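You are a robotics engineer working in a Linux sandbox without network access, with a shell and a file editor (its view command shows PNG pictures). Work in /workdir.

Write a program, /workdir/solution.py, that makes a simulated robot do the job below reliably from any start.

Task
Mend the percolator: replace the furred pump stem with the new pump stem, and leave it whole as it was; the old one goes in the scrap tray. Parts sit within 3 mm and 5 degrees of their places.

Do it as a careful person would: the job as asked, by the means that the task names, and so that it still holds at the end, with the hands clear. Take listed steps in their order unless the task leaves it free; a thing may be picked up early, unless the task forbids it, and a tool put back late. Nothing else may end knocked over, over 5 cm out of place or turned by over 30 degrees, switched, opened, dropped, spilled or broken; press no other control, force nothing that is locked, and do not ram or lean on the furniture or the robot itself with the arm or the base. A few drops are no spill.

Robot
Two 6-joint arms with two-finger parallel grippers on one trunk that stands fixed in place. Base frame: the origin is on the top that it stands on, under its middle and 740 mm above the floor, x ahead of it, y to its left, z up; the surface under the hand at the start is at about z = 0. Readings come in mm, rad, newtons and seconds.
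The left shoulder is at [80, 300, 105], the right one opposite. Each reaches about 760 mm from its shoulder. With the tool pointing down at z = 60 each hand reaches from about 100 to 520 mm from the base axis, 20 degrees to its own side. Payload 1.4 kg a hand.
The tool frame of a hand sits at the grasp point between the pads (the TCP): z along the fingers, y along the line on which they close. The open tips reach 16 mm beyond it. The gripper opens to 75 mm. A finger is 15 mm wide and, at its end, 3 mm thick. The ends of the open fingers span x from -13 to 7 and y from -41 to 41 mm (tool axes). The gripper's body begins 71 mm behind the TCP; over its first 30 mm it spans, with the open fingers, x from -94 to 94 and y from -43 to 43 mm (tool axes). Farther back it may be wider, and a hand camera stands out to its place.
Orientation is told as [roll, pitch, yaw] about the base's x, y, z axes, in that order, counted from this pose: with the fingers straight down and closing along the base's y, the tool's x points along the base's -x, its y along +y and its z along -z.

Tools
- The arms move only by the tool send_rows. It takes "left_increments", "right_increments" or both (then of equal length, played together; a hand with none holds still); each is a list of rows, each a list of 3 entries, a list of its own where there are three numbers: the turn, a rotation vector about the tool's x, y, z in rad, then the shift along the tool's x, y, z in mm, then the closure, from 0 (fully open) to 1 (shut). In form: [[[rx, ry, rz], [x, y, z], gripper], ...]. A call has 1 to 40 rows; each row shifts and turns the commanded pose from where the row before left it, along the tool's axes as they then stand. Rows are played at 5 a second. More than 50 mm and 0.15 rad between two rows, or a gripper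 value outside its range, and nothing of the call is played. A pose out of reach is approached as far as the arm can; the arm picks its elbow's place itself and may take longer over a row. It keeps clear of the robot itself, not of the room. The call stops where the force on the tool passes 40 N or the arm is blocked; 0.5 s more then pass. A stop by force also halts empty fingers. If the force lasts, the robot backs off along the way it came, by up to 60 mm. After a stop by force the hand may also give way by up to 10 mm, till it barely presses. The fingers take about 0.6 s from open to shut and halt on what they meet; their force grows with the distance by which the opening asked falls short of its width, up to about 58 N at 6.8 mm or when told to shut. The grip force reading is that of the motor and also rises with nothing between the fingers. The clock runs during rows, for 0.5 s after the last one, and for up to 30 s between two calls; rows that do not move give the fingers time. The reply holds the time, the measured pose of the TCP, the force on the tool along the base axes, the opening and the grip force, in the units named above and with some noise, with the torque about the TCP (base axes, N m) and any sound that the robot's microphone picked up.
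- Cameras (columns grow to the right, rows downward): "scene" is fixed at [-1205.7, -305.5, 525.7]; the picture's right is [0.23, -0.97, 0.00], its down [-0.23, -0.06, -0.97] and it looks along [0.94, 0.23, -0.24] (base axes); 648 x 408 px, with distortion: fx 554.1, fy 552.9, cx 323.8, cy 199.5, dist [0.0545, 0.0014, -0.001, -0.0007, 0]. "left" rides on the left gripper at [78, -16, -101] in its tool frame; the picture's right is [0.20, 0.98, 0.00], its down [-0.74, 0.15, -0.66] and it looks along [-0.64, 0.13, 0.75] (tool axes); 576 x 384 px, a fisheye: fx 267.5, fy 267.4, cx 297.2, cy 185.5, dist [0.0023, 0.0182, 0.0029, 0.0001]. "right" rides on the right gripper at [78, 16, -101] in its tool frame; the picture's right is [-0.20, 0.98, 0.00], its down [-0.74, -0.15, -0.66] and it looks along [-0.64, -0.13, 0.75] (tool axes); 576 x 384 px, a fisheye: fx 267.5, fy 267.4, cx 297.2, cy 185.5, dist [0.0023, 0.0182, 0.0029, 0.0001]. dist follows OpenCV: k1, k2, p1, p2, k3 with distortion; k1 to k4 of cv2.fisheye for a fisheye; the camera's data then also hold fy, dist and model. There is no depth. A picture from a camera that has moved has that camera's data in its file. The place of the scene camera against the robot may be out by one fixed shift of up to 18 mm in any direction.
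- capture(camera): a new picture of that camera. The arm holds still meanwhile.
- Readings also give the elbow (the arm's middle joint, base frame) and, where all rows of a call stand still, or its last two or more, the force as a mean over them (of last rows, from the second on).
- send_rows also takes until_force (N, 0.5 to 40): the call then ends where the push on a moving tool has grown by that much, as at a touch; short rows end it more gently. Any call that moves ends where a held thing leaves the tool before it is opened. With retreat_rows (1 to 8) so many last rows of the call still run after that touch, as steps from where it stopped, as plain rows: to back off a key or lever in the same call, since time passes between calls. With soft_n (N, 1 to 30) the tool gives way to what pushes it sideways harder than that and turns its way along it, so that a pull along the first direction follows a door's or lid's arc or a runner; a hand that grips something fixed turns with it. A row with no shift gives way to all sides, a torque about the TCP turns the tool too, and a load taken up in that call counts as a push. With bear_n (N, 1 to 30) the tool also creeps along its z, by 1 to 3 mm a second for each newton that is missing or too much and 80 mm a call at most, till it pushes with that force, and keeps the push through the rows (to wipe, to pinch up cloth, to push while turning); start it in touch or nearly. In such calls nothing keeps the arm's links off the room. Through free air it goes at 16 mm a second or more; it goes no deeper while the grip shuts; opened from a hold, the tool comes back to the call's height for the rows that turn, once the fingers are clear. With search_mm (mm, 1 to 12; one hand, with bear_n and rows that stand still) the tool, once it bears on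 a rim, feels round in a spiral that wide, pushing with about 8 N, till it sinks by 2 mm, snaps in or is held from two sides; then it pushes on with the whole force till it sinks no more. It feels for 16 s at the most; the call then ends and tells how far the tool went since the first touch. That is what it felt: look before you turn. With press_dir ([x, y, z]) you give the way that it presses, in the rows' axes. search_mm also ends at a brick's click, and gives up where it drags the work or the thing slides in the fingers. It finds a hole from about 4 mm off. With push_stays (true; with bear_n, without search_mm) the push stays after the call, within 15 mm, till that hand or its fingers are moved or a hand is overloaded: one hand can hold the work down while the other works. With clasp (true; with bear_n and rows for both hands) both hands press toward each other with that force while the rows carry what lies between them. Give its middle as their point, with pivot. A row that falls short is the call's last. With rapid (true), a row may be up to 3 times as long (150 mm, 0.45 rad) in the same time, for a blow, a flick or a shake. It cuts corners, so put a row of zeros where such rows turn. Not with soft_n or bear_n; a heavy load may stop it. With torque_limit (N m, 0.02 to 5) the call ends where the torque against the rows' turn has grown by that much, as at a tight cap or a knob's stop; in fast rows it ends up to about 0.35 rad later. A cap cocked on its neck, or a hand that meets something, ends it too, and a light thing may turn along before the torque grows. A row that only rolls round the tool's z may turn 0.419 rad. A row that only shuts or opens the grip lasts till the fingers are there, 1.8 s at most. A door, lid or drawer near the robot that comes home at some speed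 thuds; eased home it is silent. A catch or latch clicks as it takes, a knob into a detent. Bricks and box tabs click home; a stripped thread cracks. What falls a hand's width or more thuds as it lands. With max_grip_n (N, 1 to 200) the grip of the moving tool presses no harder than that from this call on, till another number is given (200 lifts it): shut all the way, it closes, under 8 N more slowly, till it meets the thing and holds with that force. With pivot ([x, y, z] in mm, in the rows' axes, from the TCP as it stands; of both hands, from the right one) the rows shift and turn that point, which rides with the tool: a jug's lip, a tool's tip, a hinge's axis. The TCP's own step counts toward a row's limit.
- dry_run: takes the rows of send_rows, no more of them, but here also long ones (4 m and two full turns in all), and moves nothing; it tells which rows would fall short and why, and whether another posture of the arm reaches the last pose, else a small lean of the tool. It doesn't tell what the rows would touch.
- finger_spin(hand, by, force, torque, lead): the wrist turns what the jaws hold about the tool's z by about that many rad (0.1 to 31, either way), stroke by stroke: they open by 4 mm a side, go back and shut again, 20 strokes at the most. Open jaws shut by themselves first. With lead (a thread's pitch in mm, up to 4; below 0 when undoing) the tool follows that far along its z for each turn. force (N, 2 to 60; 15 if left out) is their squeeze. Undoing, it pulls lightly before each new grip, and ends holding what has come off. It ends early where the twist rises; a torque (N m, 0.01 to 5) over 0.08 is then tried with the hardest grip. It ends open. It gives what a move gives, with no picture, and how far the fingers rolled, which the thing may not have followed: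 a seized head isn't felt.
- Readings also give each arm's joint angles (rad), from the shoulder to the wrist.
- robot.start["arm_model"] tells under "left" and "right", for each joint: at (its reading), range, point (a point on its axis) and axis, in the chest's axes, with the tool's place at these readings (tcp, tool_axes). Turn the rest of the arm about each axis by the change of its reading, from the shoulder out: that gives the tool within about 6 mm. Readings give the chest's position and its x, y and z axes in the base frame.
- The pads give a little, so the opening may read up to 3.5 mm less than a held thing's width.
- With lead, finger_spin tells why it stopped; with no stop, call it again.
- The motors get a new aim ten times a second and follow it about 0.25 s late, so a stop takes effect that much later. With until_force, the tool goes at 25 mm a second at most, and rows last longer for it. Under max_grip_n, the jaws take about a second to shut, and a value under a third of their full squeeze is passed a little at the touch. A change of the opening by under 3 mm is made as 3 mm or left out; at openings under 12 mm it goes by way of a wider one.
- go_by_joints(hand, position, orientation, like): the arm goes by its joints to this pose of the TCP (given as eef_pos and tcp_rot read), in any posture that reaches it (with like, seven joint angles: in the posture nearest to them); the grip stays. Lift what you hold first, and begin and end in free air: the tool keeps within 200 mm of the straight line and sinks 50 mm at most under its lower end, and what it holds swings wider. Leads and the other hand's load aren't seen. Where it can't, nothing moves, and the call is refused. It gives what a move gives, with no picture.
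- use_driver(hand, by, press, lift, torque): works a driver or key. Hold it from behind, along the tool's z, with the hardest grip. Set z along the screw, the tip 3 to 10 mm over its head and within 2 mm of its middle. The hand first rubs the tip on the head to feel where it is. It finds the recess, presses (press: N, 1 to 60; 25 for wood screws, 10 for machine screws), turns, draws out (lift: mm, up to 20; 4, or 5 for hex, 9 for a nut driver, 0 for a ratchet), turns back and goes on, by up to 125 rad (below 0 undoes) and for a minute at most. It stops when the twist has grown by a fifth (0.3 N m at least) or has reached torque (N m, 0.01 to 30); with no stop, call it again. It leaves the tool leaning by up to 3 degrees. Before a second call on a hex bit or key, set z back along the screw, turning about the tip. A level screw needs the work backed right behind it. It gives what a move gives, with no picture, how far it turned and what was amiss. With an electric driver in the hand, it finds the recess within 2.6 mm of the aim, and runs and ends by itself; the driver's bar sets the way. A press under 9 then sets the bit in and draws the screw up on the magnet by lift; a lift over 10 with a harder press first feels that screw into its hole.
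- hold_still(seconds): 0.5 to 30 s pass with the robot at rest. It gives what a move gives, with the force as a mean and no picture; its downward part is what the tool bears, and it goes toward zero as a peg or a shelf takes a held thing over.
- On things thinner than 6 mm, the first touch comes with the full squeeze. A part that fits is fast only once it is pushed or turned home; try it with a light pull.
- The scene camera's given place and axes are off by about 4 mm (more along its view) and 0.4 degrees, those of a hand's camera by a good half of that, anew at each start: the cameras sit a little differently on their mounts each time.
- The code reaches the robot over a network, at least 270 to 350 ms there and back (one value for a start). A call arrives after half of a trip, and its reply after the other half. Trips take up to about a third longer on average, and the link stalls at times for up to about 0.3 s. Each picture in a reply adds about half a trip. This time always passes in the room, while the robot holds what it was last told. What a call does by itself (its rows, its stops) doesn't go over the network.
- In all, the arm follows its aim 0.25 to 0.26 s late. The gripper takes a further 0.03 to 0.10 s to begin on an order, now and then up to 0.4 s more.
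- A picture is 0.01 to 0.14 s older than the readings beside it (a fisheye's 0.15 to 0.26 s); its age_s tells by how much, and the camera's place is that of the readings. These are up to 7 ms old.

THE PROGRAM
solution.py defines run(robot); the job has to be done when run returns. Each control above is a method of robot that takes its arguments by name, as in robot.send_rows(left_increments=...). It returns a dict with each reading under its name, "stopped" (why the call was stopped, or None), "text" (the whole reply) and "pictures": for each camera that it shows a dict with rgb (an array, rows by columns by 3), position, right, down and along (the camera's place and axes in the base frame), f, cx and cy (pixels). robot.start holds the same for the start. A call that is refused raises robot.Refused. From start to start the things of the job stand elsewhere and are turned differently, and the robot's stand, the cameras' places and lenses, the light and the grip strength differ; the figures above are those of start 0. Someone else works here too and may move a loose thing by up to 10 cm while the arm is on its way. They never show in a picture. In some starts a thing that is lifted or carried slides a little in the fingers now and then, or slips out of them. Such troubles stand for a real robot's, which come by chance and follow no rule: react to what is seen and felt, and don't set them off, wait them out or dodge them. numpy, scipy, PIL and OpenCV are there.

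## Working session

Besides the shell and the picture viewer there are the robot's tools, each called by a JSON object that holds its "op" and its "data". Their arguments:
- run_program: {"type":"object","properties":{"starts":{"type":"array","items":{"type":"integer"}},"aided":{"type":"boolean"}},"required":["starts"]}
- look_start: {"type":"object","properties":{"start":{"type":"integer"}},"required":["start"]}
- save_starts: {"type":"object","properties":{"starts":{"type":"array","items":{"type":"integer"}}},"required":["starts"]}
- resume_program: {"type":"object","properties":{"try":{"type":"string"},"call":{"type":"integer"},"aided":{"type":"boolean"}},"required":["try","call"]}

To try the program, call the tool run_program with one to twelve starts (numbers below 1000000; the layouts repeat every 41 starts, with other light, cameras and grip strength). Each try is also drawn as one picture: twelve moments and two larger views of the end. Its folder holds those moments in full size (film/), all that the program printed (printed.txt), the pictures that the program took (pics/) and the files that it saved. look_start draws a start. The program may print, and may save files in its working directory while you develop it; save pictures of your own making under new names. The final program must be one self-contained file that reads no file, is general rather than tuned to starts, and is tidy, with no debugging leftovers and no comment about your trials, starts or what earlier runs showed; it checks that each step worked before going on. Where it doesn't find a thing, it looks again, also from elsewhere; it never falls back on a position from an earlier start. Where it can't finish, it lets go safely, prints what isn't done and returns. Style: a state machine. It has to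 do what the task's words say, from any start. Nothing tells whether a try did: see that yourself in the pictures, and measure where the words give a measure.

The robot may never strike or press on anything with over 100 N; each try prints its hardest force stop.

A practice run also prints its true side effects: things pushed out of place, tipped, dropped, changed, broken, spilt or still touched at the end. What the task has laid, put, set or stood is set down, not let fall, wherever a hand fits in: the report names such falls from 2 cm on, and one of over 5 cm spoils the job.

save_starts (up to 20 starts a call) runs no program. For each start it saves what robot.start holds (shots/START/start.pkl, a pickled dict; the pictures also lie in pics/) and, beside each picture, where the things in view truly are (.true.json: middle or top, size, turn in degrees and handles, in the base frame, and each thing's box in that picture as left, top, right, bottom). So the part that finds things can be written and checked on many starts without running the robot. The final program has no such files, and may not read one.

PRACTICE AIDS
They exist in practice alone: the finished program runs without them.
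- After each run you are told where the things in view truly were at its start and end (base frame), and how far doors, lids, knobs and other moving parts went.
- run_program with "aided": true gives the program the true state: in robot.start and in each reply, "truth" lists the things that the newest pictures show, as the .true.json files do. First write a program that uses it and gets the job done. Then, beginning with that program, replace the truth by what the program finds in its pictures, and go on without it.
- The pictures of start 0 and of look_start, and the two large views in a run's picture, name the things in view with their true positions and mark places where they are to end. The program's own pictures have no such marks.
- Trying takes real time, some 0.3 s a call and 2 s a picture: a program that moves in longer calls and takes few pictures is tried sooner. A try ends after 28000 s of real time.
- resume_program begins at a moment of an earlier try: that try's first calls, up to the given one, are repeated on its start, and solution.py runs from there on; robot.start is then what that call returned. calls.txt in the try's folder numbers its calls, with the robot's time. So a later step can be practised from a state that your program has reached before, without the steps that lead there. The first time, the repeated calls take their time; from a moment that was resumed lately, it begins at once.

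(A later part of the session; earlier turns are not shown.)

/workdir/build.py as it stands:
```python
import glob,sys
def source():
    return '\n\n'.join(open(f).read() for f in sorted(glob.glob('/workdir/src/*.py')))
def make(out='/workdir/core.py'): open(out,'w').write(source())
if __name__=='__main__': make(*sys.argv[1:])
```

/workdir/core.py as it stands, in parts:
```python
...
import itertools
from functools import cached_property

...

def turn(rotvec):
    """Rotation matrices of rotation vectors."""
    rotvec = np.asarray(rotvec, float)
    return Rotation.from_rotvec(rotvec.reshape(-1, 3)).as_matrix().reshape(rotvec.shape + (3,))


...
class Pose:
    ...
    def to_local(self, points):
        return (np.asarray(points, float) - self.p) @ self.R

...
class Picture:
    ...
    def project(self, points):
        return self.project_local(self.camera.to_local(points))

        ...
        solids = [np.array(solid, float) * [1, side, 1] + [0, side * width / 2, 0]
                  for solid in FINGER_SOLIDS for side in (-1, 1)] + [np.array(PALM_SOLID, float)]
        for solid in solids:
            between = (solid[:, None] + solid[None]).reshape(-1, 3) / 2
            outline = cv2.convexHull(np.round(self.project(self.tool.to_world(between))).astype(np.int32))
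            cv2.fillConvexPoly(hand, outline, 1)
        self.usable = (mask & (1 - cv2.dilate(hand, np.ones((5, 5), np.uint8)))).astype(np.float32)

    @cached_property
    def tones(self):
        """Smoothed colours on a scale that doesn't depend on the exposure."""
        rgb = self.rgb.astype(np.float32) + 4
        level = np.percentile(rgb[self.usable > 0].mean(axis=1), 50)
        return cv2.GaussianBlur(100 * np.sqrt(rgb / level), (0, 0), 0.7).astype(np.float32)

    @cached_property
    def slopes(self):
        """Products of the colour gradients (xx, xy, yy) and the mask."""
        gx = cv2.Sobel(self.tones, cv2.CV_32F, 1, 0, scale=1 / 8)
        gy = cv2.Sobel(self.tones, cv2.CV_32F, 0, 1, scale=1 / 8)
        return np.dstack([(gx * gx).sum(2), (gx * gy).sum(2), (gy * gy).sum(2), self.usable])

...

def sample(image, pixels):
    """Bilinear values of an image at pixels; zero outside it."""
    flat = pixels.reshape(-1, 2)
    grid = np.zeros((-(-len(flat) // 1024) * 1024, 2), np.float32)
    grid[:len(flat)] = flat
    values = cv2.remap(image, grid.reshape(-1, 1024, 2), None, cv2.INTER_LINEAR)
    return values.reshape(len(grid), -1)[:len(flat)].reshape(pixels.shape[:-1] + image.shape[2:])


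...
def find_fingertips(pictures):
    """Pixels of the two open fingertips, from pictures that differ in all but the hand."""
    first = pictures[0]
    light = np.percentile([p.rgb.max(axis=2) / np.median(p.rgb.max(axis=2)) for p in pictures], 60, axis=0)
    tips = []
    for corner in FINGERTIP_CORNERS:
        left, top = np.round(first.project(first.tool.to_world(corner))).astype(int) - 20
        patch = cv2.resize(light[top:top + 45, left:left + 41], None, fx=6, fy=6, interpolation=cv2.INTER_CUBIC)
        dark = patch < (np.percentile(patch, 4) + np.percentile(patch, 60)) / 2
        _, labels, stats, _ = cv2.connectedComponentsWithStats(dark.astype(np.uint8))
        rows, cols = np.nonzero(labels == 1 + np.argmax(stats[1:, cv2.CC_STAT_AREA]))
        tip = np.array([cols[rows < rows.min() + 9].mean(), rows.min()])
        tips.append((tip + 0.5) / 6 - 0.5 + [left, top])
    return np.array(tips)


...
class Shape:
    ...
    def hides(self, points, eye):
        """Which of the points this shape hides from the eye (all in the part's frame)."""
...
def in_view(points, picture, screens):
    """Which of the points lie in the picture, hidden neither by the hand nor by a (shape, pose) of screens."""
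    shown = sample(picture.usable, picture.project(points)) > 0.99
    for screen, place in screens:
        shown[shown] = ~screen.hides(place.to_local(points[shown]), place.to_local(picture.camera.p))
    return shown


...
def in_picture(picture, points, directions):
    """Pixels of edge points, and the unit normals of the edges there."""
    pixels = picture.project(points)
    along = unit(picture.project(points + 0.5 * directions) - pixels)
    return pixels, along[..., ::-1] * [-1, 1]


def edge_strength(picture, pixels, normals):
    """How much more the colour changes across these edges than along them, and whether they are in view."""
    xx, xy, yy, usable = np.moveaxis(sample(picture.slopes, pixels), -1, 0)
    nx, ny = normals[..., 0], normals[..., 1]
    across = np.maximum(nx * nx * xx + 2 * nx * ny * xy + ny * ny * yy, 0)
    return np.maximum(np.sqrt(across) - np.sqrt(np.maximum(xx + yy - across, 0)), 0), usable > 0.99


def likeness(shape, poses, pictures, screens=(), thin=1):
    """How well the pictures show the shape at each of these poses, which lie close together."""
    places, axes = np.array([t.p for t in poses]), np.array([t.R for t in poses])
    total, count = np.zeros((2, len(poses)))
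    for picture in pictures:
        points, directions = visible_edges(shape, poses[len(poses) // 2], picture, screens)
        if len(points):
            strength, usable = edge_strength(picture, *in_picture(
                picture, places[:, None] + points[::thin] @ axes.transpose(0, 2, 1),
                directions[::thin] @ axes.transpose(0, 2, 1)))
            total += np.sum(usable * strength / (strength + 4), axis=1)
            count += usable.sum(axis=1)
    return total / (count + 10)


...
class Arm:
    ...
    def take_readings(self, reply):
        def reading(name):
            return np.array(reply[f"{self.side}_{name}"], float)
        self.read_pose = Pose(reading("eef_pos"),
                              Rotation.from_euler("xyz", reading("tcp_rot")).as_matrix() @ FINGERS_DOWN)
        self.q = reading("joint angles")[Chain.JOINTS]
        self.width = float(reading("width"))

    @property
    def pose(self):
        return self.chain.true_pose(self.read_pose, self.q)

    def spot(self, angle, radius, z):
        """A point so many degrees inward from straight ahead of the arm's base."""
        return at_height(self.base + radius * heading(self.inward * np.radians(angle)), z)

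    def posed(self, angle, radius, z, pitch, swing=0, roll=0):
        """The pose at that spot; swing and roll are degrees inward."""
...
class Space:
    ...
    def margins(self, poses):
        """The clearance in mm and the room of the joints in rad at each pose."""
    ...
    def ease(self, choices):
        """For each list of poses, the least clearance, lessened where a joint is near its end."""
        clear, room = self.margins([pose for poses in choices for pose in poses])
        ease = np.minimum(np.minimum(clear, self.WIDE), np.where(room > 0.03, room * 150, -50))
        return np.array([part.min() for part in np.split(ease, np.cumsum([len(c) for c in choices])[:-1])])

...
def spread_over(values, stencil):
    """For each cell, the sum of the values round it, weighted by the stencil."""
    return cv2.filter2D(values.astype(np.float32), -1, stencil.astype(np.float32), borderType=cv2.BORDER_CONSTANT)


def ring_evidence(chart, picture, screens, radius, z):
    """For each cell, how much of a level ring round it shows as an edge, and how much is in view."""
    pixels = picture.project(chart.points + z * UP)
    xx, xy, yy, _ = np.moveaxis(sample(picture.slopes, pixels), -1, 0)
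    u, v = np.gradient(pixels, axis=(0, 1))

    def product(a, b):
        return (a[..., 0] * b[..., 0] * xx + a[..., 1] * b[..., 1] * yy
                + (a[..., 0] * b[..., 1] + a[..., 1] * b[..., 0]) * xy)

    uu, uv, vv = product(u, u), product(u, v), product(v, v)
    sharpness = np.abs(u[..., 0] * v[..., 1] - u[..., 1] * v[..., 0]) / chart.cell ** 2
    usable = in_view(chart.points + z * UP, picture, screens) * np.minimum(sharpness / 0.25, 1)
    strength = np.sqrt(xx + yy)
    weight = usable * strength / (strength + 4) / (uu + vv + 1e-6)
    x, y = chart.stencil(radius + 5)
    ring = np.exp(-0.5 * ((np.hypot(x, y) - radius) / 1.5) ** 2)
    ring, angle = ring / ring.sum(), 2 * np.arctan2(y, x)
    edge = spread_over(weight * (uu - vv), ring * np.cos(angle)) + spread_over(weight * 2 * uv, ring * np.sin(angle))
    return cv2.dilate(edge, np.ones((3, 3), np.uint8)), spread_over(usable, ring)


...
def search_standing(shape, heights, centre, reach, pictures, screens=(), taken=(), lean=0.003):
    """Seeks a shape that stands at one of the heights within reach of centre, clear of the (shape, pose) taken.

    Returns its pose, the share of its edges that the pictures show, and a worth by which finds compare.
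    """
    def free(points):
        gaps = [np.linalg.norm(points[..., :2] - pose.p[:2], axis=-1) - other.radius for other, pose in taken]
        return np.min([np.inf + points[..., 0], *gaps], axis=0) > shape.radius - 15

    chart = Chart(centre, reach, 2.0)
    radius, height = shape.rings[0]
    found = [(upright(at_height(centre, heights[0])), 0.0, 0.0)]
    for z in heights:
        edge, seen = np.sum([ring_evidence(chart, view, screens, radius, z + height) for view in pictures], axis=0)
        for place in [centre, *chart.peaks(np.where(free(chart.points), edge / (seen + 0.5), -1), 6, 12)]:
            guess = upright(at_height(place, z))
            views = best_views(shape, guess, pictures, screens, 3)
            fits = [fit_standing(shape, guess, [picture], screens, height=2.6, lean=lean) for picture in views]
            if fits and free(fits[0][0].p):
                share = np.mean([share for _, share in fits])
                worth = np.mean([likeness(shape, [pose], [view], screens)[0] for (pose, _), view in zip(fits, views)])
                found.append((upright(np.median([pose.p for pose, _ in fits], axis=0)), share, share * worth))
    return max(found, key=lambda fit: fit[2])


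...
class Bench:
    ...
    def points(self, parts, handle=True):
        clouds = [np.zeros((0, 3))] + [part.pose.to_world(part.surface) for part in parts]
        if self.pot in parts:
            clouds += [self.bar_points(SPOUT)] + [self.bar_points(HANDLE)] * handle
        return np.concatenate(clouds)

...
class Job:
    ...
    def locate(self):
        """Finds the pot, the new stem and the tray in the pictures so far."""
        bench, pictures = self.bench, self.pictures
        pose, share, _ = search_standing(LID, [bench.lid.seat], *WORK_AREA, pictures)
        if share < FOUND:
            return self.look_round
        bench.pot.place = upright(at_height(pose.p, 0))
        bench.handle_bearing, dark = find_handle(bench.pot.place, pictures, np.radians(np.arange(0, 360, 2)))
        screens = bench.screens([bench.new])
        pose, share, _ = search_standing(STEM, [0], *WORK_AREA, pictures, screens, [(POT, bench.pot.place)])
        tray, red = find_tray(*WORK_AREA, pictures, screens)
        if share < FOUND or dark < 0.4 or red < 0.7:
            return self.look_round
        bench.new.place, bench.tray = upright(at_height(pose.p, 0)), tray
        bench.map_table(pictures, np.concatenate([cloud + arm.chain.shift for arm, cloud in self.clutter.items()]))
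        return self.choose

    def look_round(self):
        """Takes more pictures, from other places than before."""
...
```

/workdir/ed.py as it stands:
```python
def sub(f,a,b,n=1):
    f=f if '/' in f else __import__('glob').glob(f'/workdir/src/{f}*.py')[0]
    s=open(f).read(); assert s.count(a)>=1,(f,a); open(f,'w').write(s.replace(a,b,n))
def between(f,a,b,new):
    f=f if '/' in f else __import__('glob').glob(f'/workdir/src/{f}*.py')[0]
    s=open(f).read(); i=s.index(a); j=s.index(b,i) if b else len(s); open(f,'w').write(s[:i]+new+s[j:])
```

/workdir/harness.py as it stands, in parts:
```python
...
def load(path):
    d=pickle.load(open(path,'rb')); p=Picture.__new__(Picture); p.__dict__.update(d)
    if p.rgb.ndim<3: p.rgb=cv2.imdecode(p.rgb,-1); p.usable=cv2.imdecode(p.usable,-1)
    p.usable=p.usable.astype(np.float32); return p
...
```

{"op": "run_program", "data": {"starts": [203], "aided": true}}

```text
start 203: the program ran to its end; ended at 76 s after 44 calls; force stops 0; side effects: none; picture: runs/060_start203/film.png
truly, at the start (base frame, mm): percolator pot middle [250.0, 74.0, 63.0], turned -35.0 degrees; new pump stem middle [428.0, 61.0, 69.0], turned -161.0 degrees; percolator lid middle [246.0, 77.0, 143.0], turned -35.0 degrees; perc scrap top [359.0, -165.0, 4.0], turned 92.0 degrees; scrap tray middle [359.0, -165.0, 14.0], turned 92.0 degrees; percolator leaflet middle [670.0, 182.0, 133.0], turned -99.0 degrees; coffee can middle [720.0, -400.0, 70.0], turned -100.0 degrees
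truly, at the end (base frame, mm): percolator pot middle [250.0, 74.0, 63.0], turned -35.0 degrees; new pump stem middle [428.0, 61.0, 69.0], turned -161.0 degrees; spreader plate middle [246.0, 77.0, 122.0], turned -35.0 degrees; percolator lid middle [246.0, 77.0, 143.0], turned -35.0 degrees; furred pump stem middle [246.0, 77.0, 73.0], turned -35.0 degrees; perc scrap top [359.0, -165.0, 4.0], turned 92.0 degrees; scrap tray middle [359.0, -165.0, 14.0], turned 92.0 degrees
Not done: the spring isn't seated on the new stem; the new stem isn't seated on the pot; the basket isn't seated on the new stem; the spreader plate isn't seated on the new stem; the furred stem isn't in the scrap tray
```

```bash
cd /workdir && grep -n "\.tones\|\.hues\|self.pictures" src/*.py | cut -c1-150; cat > e_tmp.py <<'E'
from ed import *
sub('20','''    @cached_property
    def tones(self):''','''    @property
    def tones(self):''')
sub('20','''    @cached_property
    def hues(self):''','''    @property
    def hues(self):''')
sub('20','''        gx = cv2.Sobel(self.tones, cv2.CV_32F, 1, 0, scale=1 / 8)
        gy = cv2.Sobel(self.tones, cv2.CV_32F, 0, 1, scale=1 / 8)
''','''        tones = self.tones
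        gx = cv2.Sobel(tones, cv2.CV_32F, 1, 0, scale=1 / 8)
        gy = cv2.Sobel(tones, cv2.CV_32F, 0, 1, scale=1 / 8)
''')
sub('20','''    first = pictures[0]
    light = np.percentile([p.rgb.max(axis=2) / np.median(p.rgb.max(axis=2)) for p in pictures], 60, axis=0)
    tips = []
''','''    first, tips = pictures[0], []
    lights = [picture.rgb.max(axis=2) for picture in pictures]
''')
sub('20','''        patch = cv2.resize(light[top:top + 45, left:left + 41], None, fx=6, fy=6, interpolation=cv2.INTER_CUBIC)
''','''        patch = np.percentile([light[top:top + 45, left:left + 41] / np.median(light) for light in lights], 60, axis=0)
        patch = cv2.resize(patch, None, fx=6, fy=6, interpolation=cv2.INTER_CUBIC)
''')
sub('25','''        if len(points):
            strength, usable = edge_strength(picture, *in_picture(
                picture, places[:, None] + points[::thin] @ axes.transpose(0, 2, 1),
                directions[::thin] @ axes.transpose(0, 2, 1)))
            total += np.sum(usable * strength / (strength + 4), axis=1)
            count += usable.sum(axis=1)
''','''        for batch in batches(len(poses), 300) if len(points) else ():
            turned = axes[batch].transpose(0, 2, 1)
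            strength, usable = edge_strength(picture, *in_picture(
                picture, places[batch, None] + points[::thin] @ turned, directions[::thin] @ turned))
            total[batch] += np.sum(usable * strength / (strength + 4), axis=1)
            count[batch] += usable.sum(axis=1)
''')
sub('10','''def turn(rotvec):''','''def batches(count, size):
    """Slices that cut so many items into pieces, which spares memory."""
    return [slice(first, first + size) for first in range(0, count, size)]


def turn(rotvec):''')
sub('40','''        clear, room = self.margins([pose for poses in choices for pose in poses])
''','''        poses = [pose for poses in choices for pose in poses]
        clear, room = np.hstack([self.margins(poses[batch]) for batch in batches(len(poses), 120)])
''')
sub('60','''        return self.choose

    def look_round(self):''','''        self.pictures = []
        return self.choose

    def look_round(self):''')
E
python e_tmp.py; python build.py; python t_mem.py 60_start203
```

```text
src/20_pictures.py:65:        gx = cv2.Sobel(self.tones, cv2.CV_32F, 1, 0, scale=1 / 8)
src/20_pictures.py:66:        gy = cv2.Sobel(self.tones, cv2.CV_32F, 0, 1, scale=1 / 8)
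src/45_search.py:96:    hues = sample(picture.hues, pixels)
src/45_search.py:167:        dark = np.clip((90 - sample(picture.tones, picture.project(points)).max(axis=-1)) / 25, 0, 1)
src/45_search.py:183:    return sample(picture.hues, picture.project(points))[..., 0] > 0.55
src/45_search.py:220:        hues.append(sample(picture.hues, picture.project(points)))
src/60_job.py:17:        self.pictures, self.clutter = [], {}
src/60_job.py:286:            self.pictures += pictures
src/60_job.py:294:        own = [[picture for picture in self.pictures if picture.arm is arm] for arm in self.arms]
src/60_job.py:315:        bench, pictures = self.bench, self.pictures
src/60_job.py:335:        self.pictures = self.pictures if self.troubles <= 4 else []
src/60_job.py:340:                self.pictures.append(arm.look())
bare         now 13 peak 13 MB py now/peak 0 0
imports      now 85 peak 85 MB py now/peak 0 0
pictures     now 119 peak 119 MB py now/peak 31 31
track        now 159 peak 173 MB py now/peak 31 33
cal          now 161 peak 173 MB py now/peak 31 35
track        now 163 peak 179 MB py now/peak 31 34
cal          now 163 peak 179 MB py now/peak 31 35
level        now 248 peak 278 MB py now/peak 99 157
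choose 40.057504415512085
locate       now 240 peak 312 MB py now/peak 2 162
[244.5  78.4   0. ] [429.4  59.5   0. ] [ 362. -168.    0.] -0.6483865769347518 7746
lid          now 240 peak 312 MB py now/peak 2 16
spreader plate now 240 peak 312 MB py now/peak 2 16
basket       now 240 peak 312 MB py now/peak 2 21
furred stem  now 240 peak 312 MB py now/peak 2 16
new stem     now 240 peak 312 MB py now/peak 2 16
spring       now 240 peak 312 MB py now/peak 2 16
new stem     now 240 peak 312 MB py now/peak 2 16
basket       now 240 peak 312 MB py now/peak 2 19
spreader plate now 240 peak 312 MB py now/peak 2 16
lid          now 240 peak 312 MB py now/peak 2 16
furred stem  now 240 peak 312 MB py now/peak 2 16
```

```bash
cd /workdir && cat > e_tmp.py <<'E'
from ed import *
sub('00','from functools import cached_property','from functools import lru_cache')
sub('20','''    @cached_property
    def slopes(self):
        """Products of the colour gradients (xx, xy, yy) and the mask."""
        tones = self.tones
        gx = cv2.Sobel(tones, cv2.CV_32F, 1, 0, scale=1 / 8)
        gy = cv2.Sobel(tones, cv2.CV_32F, 0, 1, scale=1 / 8)
        return np.dstack([(gx * gx).sum(2), (gx * gy).sum(2), (gy * gy).sum(2), self.usable])

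''','')
sub('20','''def sample(image, pixels):''','''@lru_cache(maxsize=4)
def slopes_of(picture):
    """Products of a picture's colour gradients (xx, xy, yy), and its mask."""
    tones = picture.tones
    gx = cv2.Sobel(tones, cv2.CV_32F, 1, 0, scale=1 / 8)
    gy = cv2.Sobel(tones, cv2.CV_32F, 0, 1, scale=1 / 8)
    return np.dstack([(gx * gx).sum(2), (gx * gy).sum(2), (gy * gy).sum(2), picture.usable])


def sample(image, pixels):''')
sub('25','picture.slopes','slopes_of(picture)',9)
sub('45','picture.slopes','slopes_of(picture)',9)
sub('45','''        edge, seen = np.sum([ring_evidence(chart, view, screens, radius, z + height) for view in pictures], axis=0)
''','''        edge, seen = sum(ring_evidence(chart, picture, screens, radius, z + height) for picture in pictures)
''')
sub('45','''    return cv2.dilate(edge, np.ones((3, 3), np.uint8)), spread_over(usable, ring)
''','''    return np.stack([cv2.dilate(edge, np.ones((3, 3), np.uint8)), spread_over(usable, ring)])
''')
sub('25','''    shown = sample(picture.usable, picture.project(points)) > 0.99
    for screen, place in screens:
        shown[shown] = ~screen.hides(place.to_local(points[shown]), place.to_local(picture.camera.p))
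''','''    shown = sample(picture.usable, picture.project(points)) > 0.99
    for screen, place in screens:
        shown[shown] = ~screen.hides(place.to_local(points[shown]), place.to_local(picture.camera.p))
''')
E
python e_tmp.py; python build.py; grep -n "slopes" src/*.py *.py | grep -v "^core\|^good\|^cand\|^solution" | cut -c1-120; python t_mem.py 60_start203 | head -13; awk 'length>120{print FILENAME":"FNR": "$0}' src/*.py
```

```text
src/20_pictures.py:70:def slopes_of(picture):
src/25_shapes.py:86:    xx, xy, yy, usable = np.moveaxis(sample(slopes_of(picture), pixels), -1, 0)
src/45_search.py:35:    xx, xy, yy, _ = np.moveaxis(sample(slopes_of(picture), pixels), -1, 0)
src/45_search.py:94:    xx, _, yy, _ = np.moveaxis(sample(slopes_of(picture), pixels), -1, 0)
e2.py:31:        xx, _, yy, _ = np.moveaxis(sample(picture.slopes, picture.project(points)), -1, 0)
e_tmp.py:4:    def slopes(self):
e_tmp.py:13:def slopes_of(picture):
e_tmp.py:22:sub('25','picture.slopes','slopes_of(picture)',9)
e_tmp.py:23:sub('45','picture.slopes','slopes_of(picture)',9)
harness.py:7:    return {k:v for k,v in self.__dict__.items() if k not in('tones','slopes','hues','edges')}
t_prep.py:20:        for p in P: p.rgb=p.usable=None; [p.__dict__.pop(k,None) for k in('tones','slopes','hues')]
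bare         now 13 peak 13 MB py now/peak 0 0
imports      now 84 peak 84 MB py now/peak 0 0
pictures     now 119 peak 119 MB py now/peak 31 31
track        now 131 peak 174 MB py now/peak 31 33
cal          now 136 peak 174 MB py now/peak 31 35
track        now 162 peak 179 MB py now/peak 31 34
cal          now 162 peak 179 MB py now/peak 31 35
level        now 191 peak 213 MB py now/peak 45 93
choose 44.32453417778015
locate       now 179 peak 219 MB py now/peak 21 98
[244.5  78.4   0. ] [429.4  59.5   0. ] [ 362. -168.    0.] -0.6483865769347518 7746
lid          now 179 peak 219 MB py now/peak 21 35
spreader plate now 179 peak 219 MB py now/peak 21 35
```

```bash
cd /workdir && cat vp.py; python - <<'E'
import glob,json,numpy as np
for f in sorted(glob.glob('/workdir/runs/059_start202/pics/*.json'))[23:]:
    j=json.load(open(f)); print(f.split('/')[-1][:5],np.round(j['position']).astype(int).tolist(),end='  ')
E
```

```text
"""vp.py RUN cols scale name... : raw program pictures (turned upright) -> v/m.png"""
import sys,glob,cv2,numpy as np
d=sorted(glob.glob('/workdir/runs/0*'+sys.argv[1]))[-1]; cols=int(sys.argv[2]); k=float(sys.argv[3]); O=[]
for n in sys.argv[4:]:
    f=glob.glob(f'{d}/pics/{int(n):03d}_*.png')[0]; im=cv2.resize(cv2.imread(f)[::-1,::-1],None,fx=k,fy=k,interpolation=cv2.INTER_CUBIC)
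    cv2.putText(im,f.split('/')[-1][:-4],(5,18),0,.6,(0,255,255),2); O.append(im)
while len(O)%cols: O.append(O[0]*0)
cv2.imwrite('/workdir/v/m.png',np.vstack([np.hstack(O[i:i+cols]) for i in range(0,len(O),cols)]))
059_r [155, -104, 282]  062_r [365, -159, 143]  066_l [136, 122, 288]  072_l [124, 112, 257]  080_l [122, 110, 256]  089_l [192, 394, 148]  096_l [124, 354, 257]  099_l [122, 154, 269]  101_l [118, 116, 222]  107_l [121, 118, 225]  110_l [301, 402, 119]  117_l [226, 384, 259]  119_l [120, 154, 271]  122_l [119, 119, 222]  129_l [119, 118, 242]  131_l [217, 289, 133]  138_l [122, 302, 235]  141_l [119, 155, 269]  143_l [116, 120, 211]  149_l [118, 122, 298]  151_l [256, 134, 212]  158_l [209, 188, 257]  160_l [165, 11, 259]  162_l [173, -66, 216]  172_l [175, -68, 208]  177_l [244, 230, 258]  179_l [271, 277, 258]  181_l [220, 281, 238]  184_l [305, 368, 260]  186_l [154, 286, 297]  189_l [395, 168, 136]  196_l [406, 166, 127]  198_l [418, 269, 151]  205_l [240, 226, 259]  207_l [150, 261, 266]  209_l [258, 356, 240]  212_l [187, 247, 238]  215_l [402, 274, 139]  224_l [404, 273, 129]  226_l [420, 272, 149]  232_l [201, 241, 236]  235_l [306, 300, 259]  237_l [140, 267, 299]  241_r [239, -147, 234]  244_l [203, 239, 240]  246_l [309, 292, 259]  248_l [143, 263, 297]  252_r [206, 51, 236]  257_l [439, 265, 139]  265_l [445, 274, 130]  269_l [447, 176, 148]  275_l [205, 292, 236]  277_l [284, 382, 258]  279_l [203, 290, 237]  281_l [286, 383, 260]  284_l [82, 296, 242]  287_l [447, 242, 189]  294_l [446, 242, 179]  297_l [305, 189, 110]  303_l [240, 230, 251]  305_l [204, 191, 252]  307_l [244, 194, 211]  309_l [183, 115, 209]  319_l [244, 129, 106]  321_l [240, 131, 199]  323_l [238, 205, 212]  325_l [297, 289, 213]  333_l [312, 223, 99]  339_l [229, 234, 252]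  341_l [239, 232, 254]  343_l [314, 220, 202]  353_l [314, 221, 189]  356_l [160, 188, 283]  358_l [32, 128, 281]  373_l [116, 156, 273]  376_l [116, 301, 238]  378_l [218, 288, 121]  387_l [214, 291, 118]  389_l [173, 189, 246]  391_l [20, 119, 242]  402_l [181, 185, 249]  404_l [23, 118, 244]  414_l [179, 184, 252]  416_l [24, 116, 241]  428_l [181, 184, 248]  430_l [22, 115, 242]  442_l [117, 155, 264]  444_l [223, 383, 256]  447_l [303, 402, 105]  457_l [300, 403, 101]  459_l [175, 189, 228]  461_l [23, 120, 224]  473_l [117, 155, 265]  475_l [122, 354, 253]  477_l [193, 391, 137]  483_l [189, 394, 133]  485_l [188, 190, 264]  487_l [16, 108, 258]  499_l [123, 105, 204]  505_l [132, 123, 286]  508_r [245, -101, 254]  510_r [277, -24, 214]  515_r [277, -19, 207]  518_r [205, -309, 254]  520_r [279, -293, 222]  526_r [207, -309, 254]  
```

```bash
cd /workdir && python vp.py 59_start202 3 0.9 358 373 391 404 416 430 442 461 473 485 487 499
```

```text
(no output)
```

View /workdir/v/m.png

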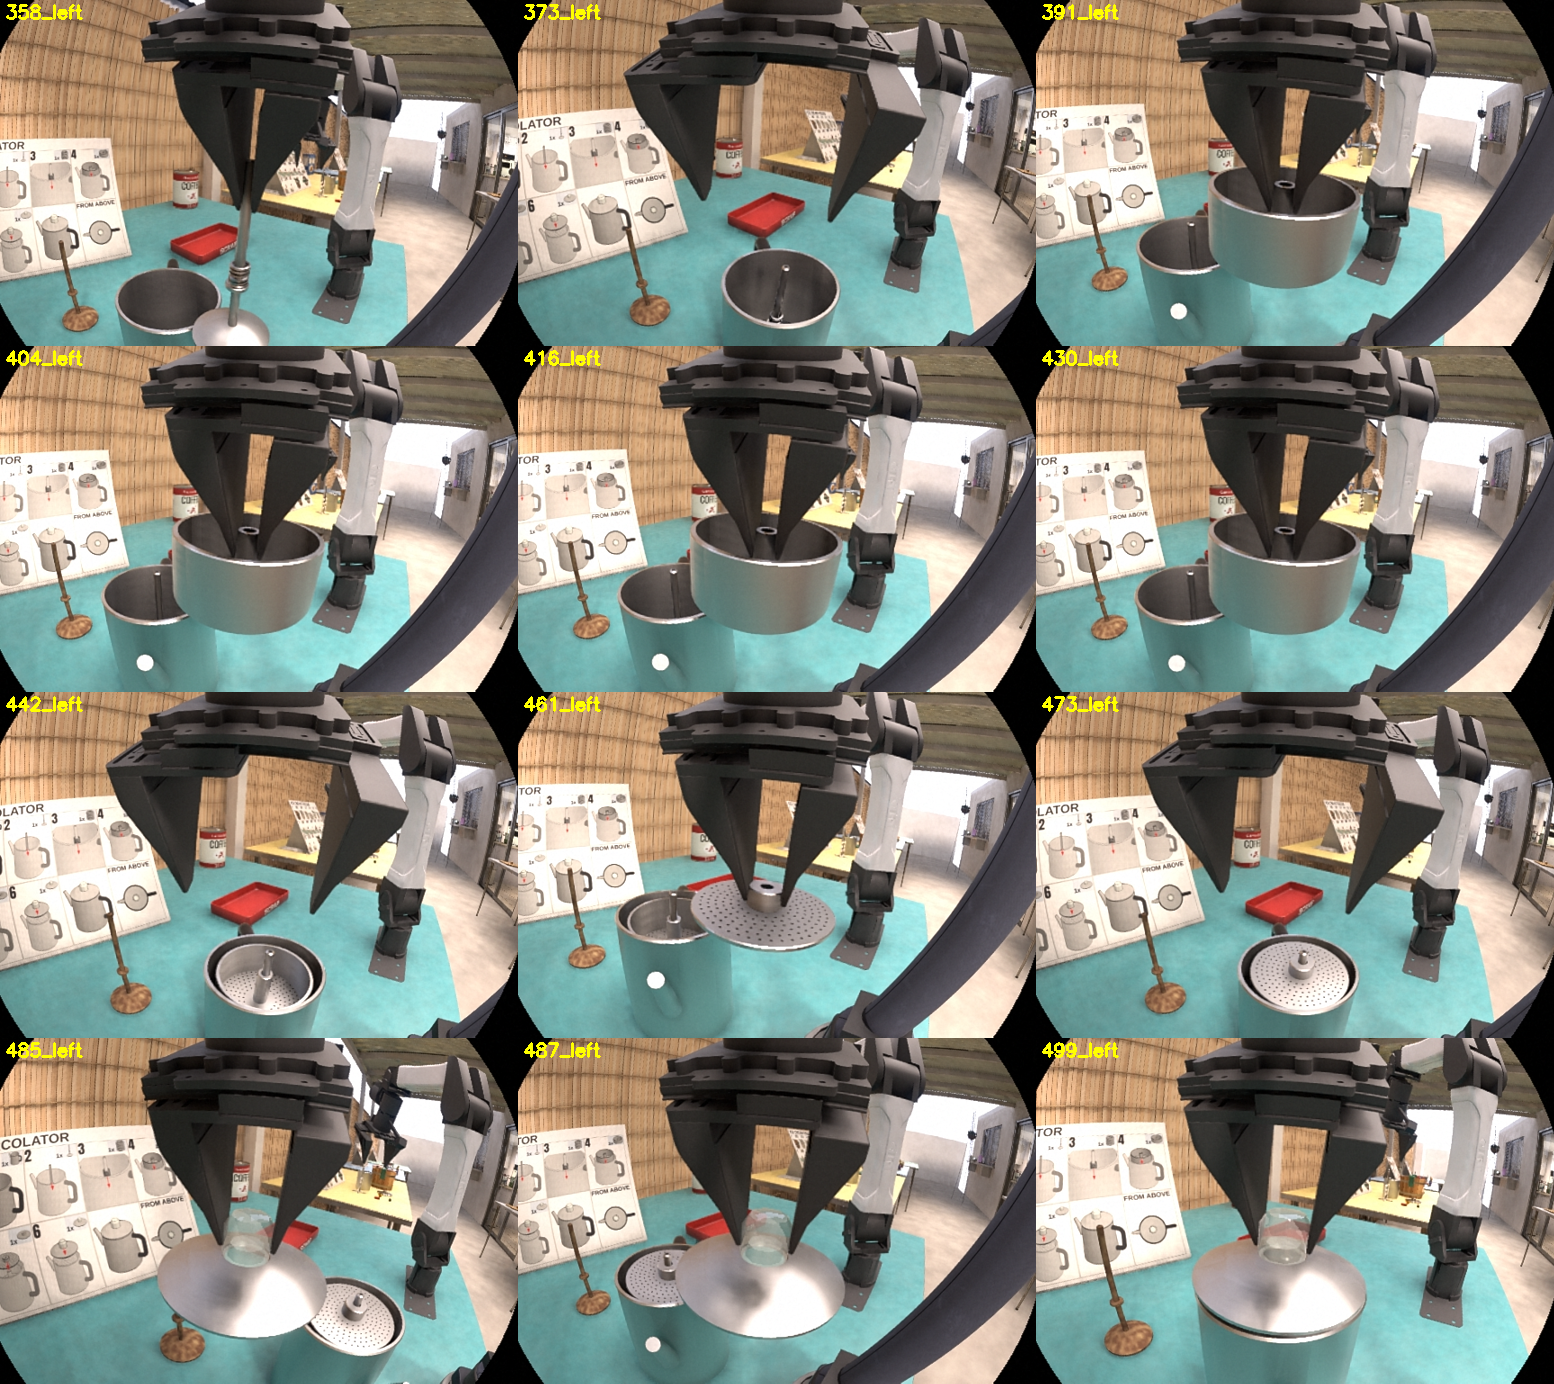

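```bash
cd /workdir; sed -n 335,420p runs/059_start202/calls.txt | awk '{printf "%s:%s:%s ",$1,$2,substr($4,1,3)}'; grep -h "REL new" runs/04*/log.txt runs/03*/log.txt | awk '{print $4,$6,$8}' | tr '\n' ';'
```

```text
335:806.6:sen 336:809.0:sen 337:809.6:cap 338:814.8:sen 339:815.3:cap 340:820.3:sen 341:820.8:cap 342:824.4:sen 343:825.6:sen 344:827.2:sen 345:828.5:sen 346:829.6:sen 347:831.4:sen 348:833.0:sen 349:835.0:sen 350:837.2:sen 351:837.7:cap 352:842.8:sen 353:843.3:cap 354:846.9:sen 355:848.0:sen 356:849.7:sen 357:851.0:sen 358:852.2:sen 359:853.8:sen 360:855.4:sen 361:856.8:sen 362:859.0:sen 363:859.5:cap 364:864.5:sen 365:865.0:cap 366:868.6:sen 367:869.8:sen 368:871.4:sen 369:872.6:sen 370:873.8:sen 371:875.0:sen 372:876.7:sen 373:878.1:sen 374:880.0:sen 375:882.5:sen 376:882.9:cap 377:887.9:sen 378:888.4:cap 379:891.9:sen 380:893.1:sen 381:894.3:sen 382:895.5:sen 383:897.1:sen 384:898.3:sen 385:899.5:sen 386:908.1:sen 387:909.7:sen 388:911.9:sen 389:913.8:sen 390:914.3:cap 391:921.2:sen 392:921.7:cap 393:925.0:sen 394:926.0:cap 395:928.0:sen 396:929.2:sen 397:931.4:sen 398:932.6:sen 399:933.8:sen 400:935.1:sen 401:936.3:sen 402:939.0:sen 403:941.4:sen 404:941.9:cap 405:949.7:sen 406:950.2:cap 407:955.1:sen 408:955.6:cap 409:959.1:sen 410:960.3:sen 411:961.5:sen 412:963.1:sen 413:964.4:sen 414:965.6:sen 415:969.9:sen 416:971.5:sen 417:973.3:sen 418:975.1:sen 419:976.1:cap 420:984.2:sen -5.2 1.1 35;-3.1 -1.2 35;1.0 0.8 35;1.5 -1.6 35;-1.5 0.8 40;-1.0 -0.1 35;0.4 0.4 35;2.5 2.7 35;4.1 -0.4 35;3.8 3.0 35;0.2 -0.9 35;3.5 1.5 35;0.7 1.8 35;2.7 0.3 35;4.3 -0.3 35;0.9 1.0 35;3.1 1.1 35;2.6 -0.2 35;4.2 -0.2 35;0.1 1.1 35;0.7 0.8 35;-0.2 1.4 35;3.7 0.3 35;3.8 1.6 35;4.8 -0.5 35;-0.1 1.6 35;-0.5 1.6 35;0.6 0.6 35;
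```

```bash
cd /workdir && python - <<'E'
import cv2,numpy as np
O=[]
for n,(x,y) in ((356,(400,330)),(358,(190,330)),(373,(290,310)),(442,(290,320)),(473,(290,320)),(485,(395,310))):
    im=cv2.imread(f'runs/059_start202/pics/{n}_left.png')[::-1,::-1]; im=cv2.copyMakeBorder(im,0,100,0,0,0)
    c=cv2.resize(im[y-80:y+80,x-90:x+90],None,fx=2.8,fy=2.8,interpolation=cv2.INTER_CUBIC); c=(255*(c/255.)**0.7).astype(np.uint8); cv2.putText(c,str(n),(5,18),0,.6,(0,255,255),2); O.append(c)
cv2.imwrite('v/m.png',np.vstack([np.hstack(O[:3]),np.hstack(O[3:])]))
E
```

```text
(no output)
```

View /workdir/v/m.png

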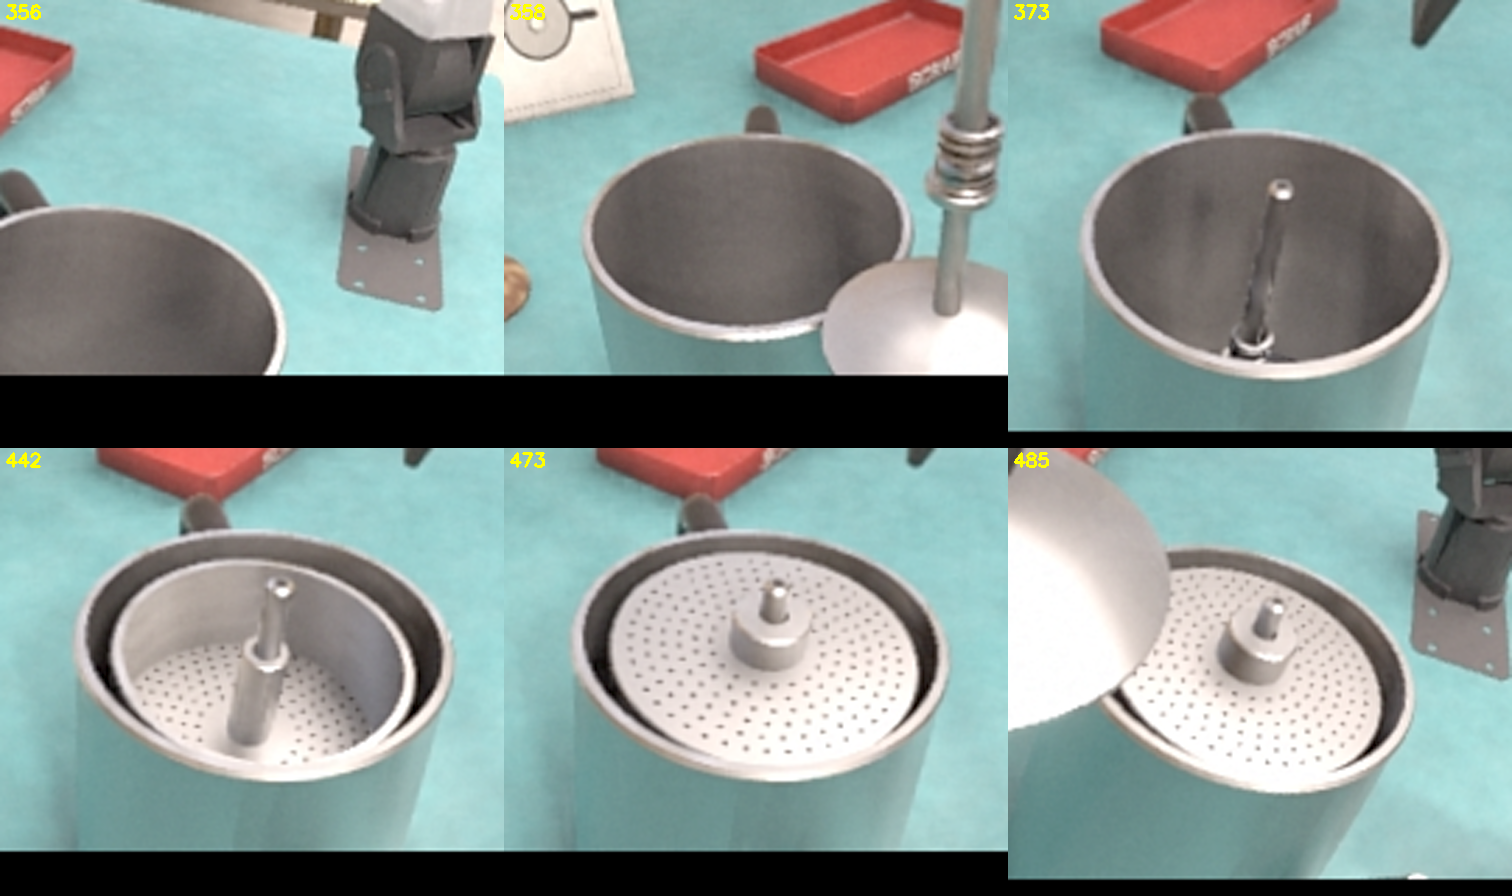

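```bash
cd /workdir; cat > t_st.py <<'E'
"""stem into pot: REL, felt shortfall, final"""
import glob,re,numpy as np
for f in sorted(glob.glob('runs/0[2-5]*/log.txt')):
    L=open(f).read().split('\n')
    for i,l in enumerate(L):
        if 'REL new' not in l: continue
        seg=L[i:i+30]; sh=[x.split()[-1] for x in seg if 'feel short' in x][:1]
        T=[x for x in seg if x.startswith('   T ')][:1]
        m=T and re.search(r'newstem \[([-\d.]+), ([-\d.]+)\] \[([-\d.]+), ([-\d.]+)\] t(\d+)',T[0])
        F=[re.search(r'F \[.*?\]',x)[0] for x in seg if 'TOUCH' in x or ("'until_force': 3" in x)][:1]
        print(f[5:-8],' '.join(l.split()[2:6]),'pitch',l.split()[7],'short',sh and round(float(sh[0])-8,1),m and m.groups()[2:],F)
E
python t_st.py
```

```text
025_start1 out 2.0 side -2.2 pitch 35 short -4.5 ('4.0', '141.0', '0') ['F [0.0, 0.4, -0.7]']
025_start10 out 3.0 side 0.6 pitch 35 short -1.1 ('4.0', '141.0', '0') ['F [0.0, 0.0, -0.3]']
025_start12 out 2.2 side 1.6 pitch 35 short -2.5 ('4.0', '141.0', '0') ['F [-0.1, -0.6, 0.5]']
025_start14 out 0.2 side 0.7 pitch 35 short -0.8 ('4.0', '141.0', '0') ['F [-1.0, 0.4, -1.2]']
025_start17 out -0.8 side 0.9 pitch 35 short 5.9 ('137.0', '275.0', '1') ['F [-1.2, 1.0, 1.8]']
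025_start17 out -0.4 side -0.2 pitch 35 short 1.9 ('4.0', '141.0', '0') ['F [0.1, -0.9, 0.8]']
025_start4 out 4.3 side 0.2 pitch 35 short -2.8 ('4.0', '141.0', '0') ['F [0.3, 0.5, -0.3]']
025_start5 out 2.7 side -0.9 pitch 35 short -2.7 ('4.0', '141.0', '0') ['F [-0.2, 0.1, -1.0]']
025_start7 out 0.1 side -0.5 pitch 35 short 0.0 ('4.0', '141.0', '0') ['F [0.6, -0.8, 0.1]']
025_start9 out 1.4 side 0.8 pitch 35 short -0.8 ('4.0', '141.0', '0') ['F [-1.0, 1.6, 1.1]']
027_start15 out 6.7 side -4.4 pitch 35 short -2.0 ('4.0', '146.0', '5') ['F [0.5, 0.2, -1.0]']
027_start18 out 0.7 side -0.3 pitch 35 short -3.0 ('4.0', '141.0', '0') ['F [-0.6, 1.4, 0.7]']
027_start20 out 3.4 side -2.1 pitch 35 short -3.1 ('4.0', '141.0', '0') ['F [-0.9, 0.4, -0.1]']
027_start21 out 2.2 side 0.3 pitch 45 short -1.6 ('4.0', '141.0', '0') ['F [0.2, -0.7, 0.4]']
027_start23 out 2.1 side 2.8 pitch 35 short -1.9 ('4.0', '141.0', '0') ['F [-0.5, 0.3, 0.3]']
027_start24 out 4.8 side 1.4 pitch 35 short -1.5 ('4.0', '141.0', '0') ['F [-0.2, 0.6, -0.5]']
027_start25 out 2.1 side -0.3 pitch 35 short -1.5 ('4.0', '141.0', '0') ['F [-1.0, 0.4, -1.0]']
027_start27 out 1.3 side -0.6 pitch 35 short -0.5 ('4.0', '141.0', '0') ['F [-0.5, 0.5, -0.4]']
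027_start28 out 3.9 side 0.5 pitch 35 short -3.7 ('4.0', '141.0', '0') ['F [-0.4, 0.7, 0.3]']
027_start29 out -3.1 side 1.1 pitch 35 short 1.0 ('4.0', '141.0', '0') ['F [0.5, 0.3, -0.1]']
027_start31 out -0.1 side -1.2 pitch 35 short -1.5 ('4.0', '141.0', '0') ['F [-1.1, -0.4, 0.3]']
031_start15 out 2.6 side -0.2 pitch 35 short -1.5 ('4.0', '141.0', '0') ['F [0.2, 0.0, -0.2]']
031_start18 out 4.2 side -0.2 pitch 35 short -3.0 ('4.0', '141.0', '0') ['F [0.2, 0.3, 0.3]']
031_start21 out 0.1 side 1.1 pitch 35 short -0.5 ('4.0', '141.0', '0') ['F [-1.1, 1.0, 0.5]']
031_start27 out 0.7 side 0.8 pitch 35 short 1.0 ('4.0', '141.0', '0') ['F [-0.6, -0.2, 2.7]']
031_start32 out -0.2 side 1.4 pitch 35 short 0.6 ('4.0', '141.0', '0') ['F [0.0, -0.6, 0.2]']
031_start34 out 3.7 side 0.3 pitch 35 short -1.8 ('4.0', '141.0', '0') ['F [-1.5, -0.5, 0.2]']
031_start36 out 3.8 side 1.6 pitch 35 short -1.8 ('4.0', '141.0', '0') ['F [-0.5, 0.0, 0.5]']
031_start37 out 4.8 side -0.5 pitch 35 short -4.2 ('4.0', '141.0', '0') ['F [-1.6, 0.1, 1.7]']
031_start38 out -0.1 side 1.6 pitch 35 short -0.4 ('4.0', '141.0', '0') ['F [-0.2, -0.6, 0.4]']
031_start40 out -0.5 side 1.6 pitch 35 short -1.1 ('4.0', '141.0', '0') ['F [-0.3, 0.9, -0.5]']
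039_start18 out 0.6 side 0.6 pitch 35 short -1.5 ('4.0', '141.0', '0') ['F [-0.6, -0.4, -0.5]']
041_start44 out -5.2 side 1.1 pitch 35 short 8.6 ('132.0', '271.0', '1') ['F [-1.5, 0.8, 0.0]']
041_start44 out -3.1 side -1.2 pitch 35 short 4.8 ('4.0', '141.0', '0') ['F [0.1, -1.0, -0.8]']
041_start68 out 1.0 side 0.8 pitch 35 short -0.2 ('4.0', '141.0', '0') ['F [-1.6, 0.7, 0.1]']
041_start74 out 1.5 side -1.6 pitch 35 short 1.1 ('4.0', '141.0', '0') ['F [0.3, -0.4, -0.7]']
041_start74 out -1.5 side 0.8 pitch 40 short 1.7 ('4.0', '141.0', '0') ['F [0.2, 0.7, -1.8]']
044_start66 out -1.0 side -0.1 pitch 35 short -0.5 ('4.0', '141.0', '0') ['F [0.5, 0.4, -0.3]']
045_start103 out 0.4 side 0.4 pitch 35 short 0.3 ('4.0', '141.0', '0') ['F [0.2, 0.8, 0.9]']
045_start104 out 2.5 side 2.7 pitch 35 short -3.5 ('4.0', '141.0', '0') ['F [-0.8, 0.0, -0.6]']
045_start107 out 4.1 side -0.4 pitch 35 short -1.6 ('4.0', '141.0', '0') ['F [-0.5, -0.6, 0.1]']
045_start111 out 3.8 side 3.0 pitch 35 short -3.0 ('4.0', '141.0', '0') ['F [0.6, 0.3, -0.2]']
045_start113 out 0.2 side -0.9 pitch 35 short -1.9 ('4.0', '141.0', '0') ['F [-0.5, -0.2, 0.5]']
045_start115 out 3.5 side 1.5 pitch 35 short -0.6 ('4.0', '141.0', '0') ['F [0.1, 0.7, -0.4]']
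045_start117 out 0.7 side 1.8 pitch 35 short -1.4 ('4.0', '141.0', '0') ['F [0.5, 0.6, 0.2]']
045_start84 out 2.7 side 0.3 pitch 35 short -2.3 ('4.0', '141.0', '0') ['F [-1.0, 0.4, -0.6]']
045_start85 out 4.3 side -0.3 pitch 35 short -2.3 ('4.0', '141.0', '0') ['F [-0.7, -0.3, 0.5]']
045_start86 out 0.9 side 1.0 pitch 35 short -2.1 ('4.0', '141.0', '0') ['F [-0.2, 0.9, -0.3]']
045_start93 out 3.1 side 1.1 pitch 35 short 0.4 ('4.0', '141.0', '0') ['F [0.0, 0.1, 0.7]']
053_start84 out 1.9 side 3.6 pitch 35 short -3.1 ('4.0', '141.0', '0') ['F [0.0, 0.2, 0.4]']
056_start84 out 2.3 side 3.2 pitch 35 short -2.8 ('4.0', '141.0', '0') ['F [-0.4, 0.6, -0.4]']
```

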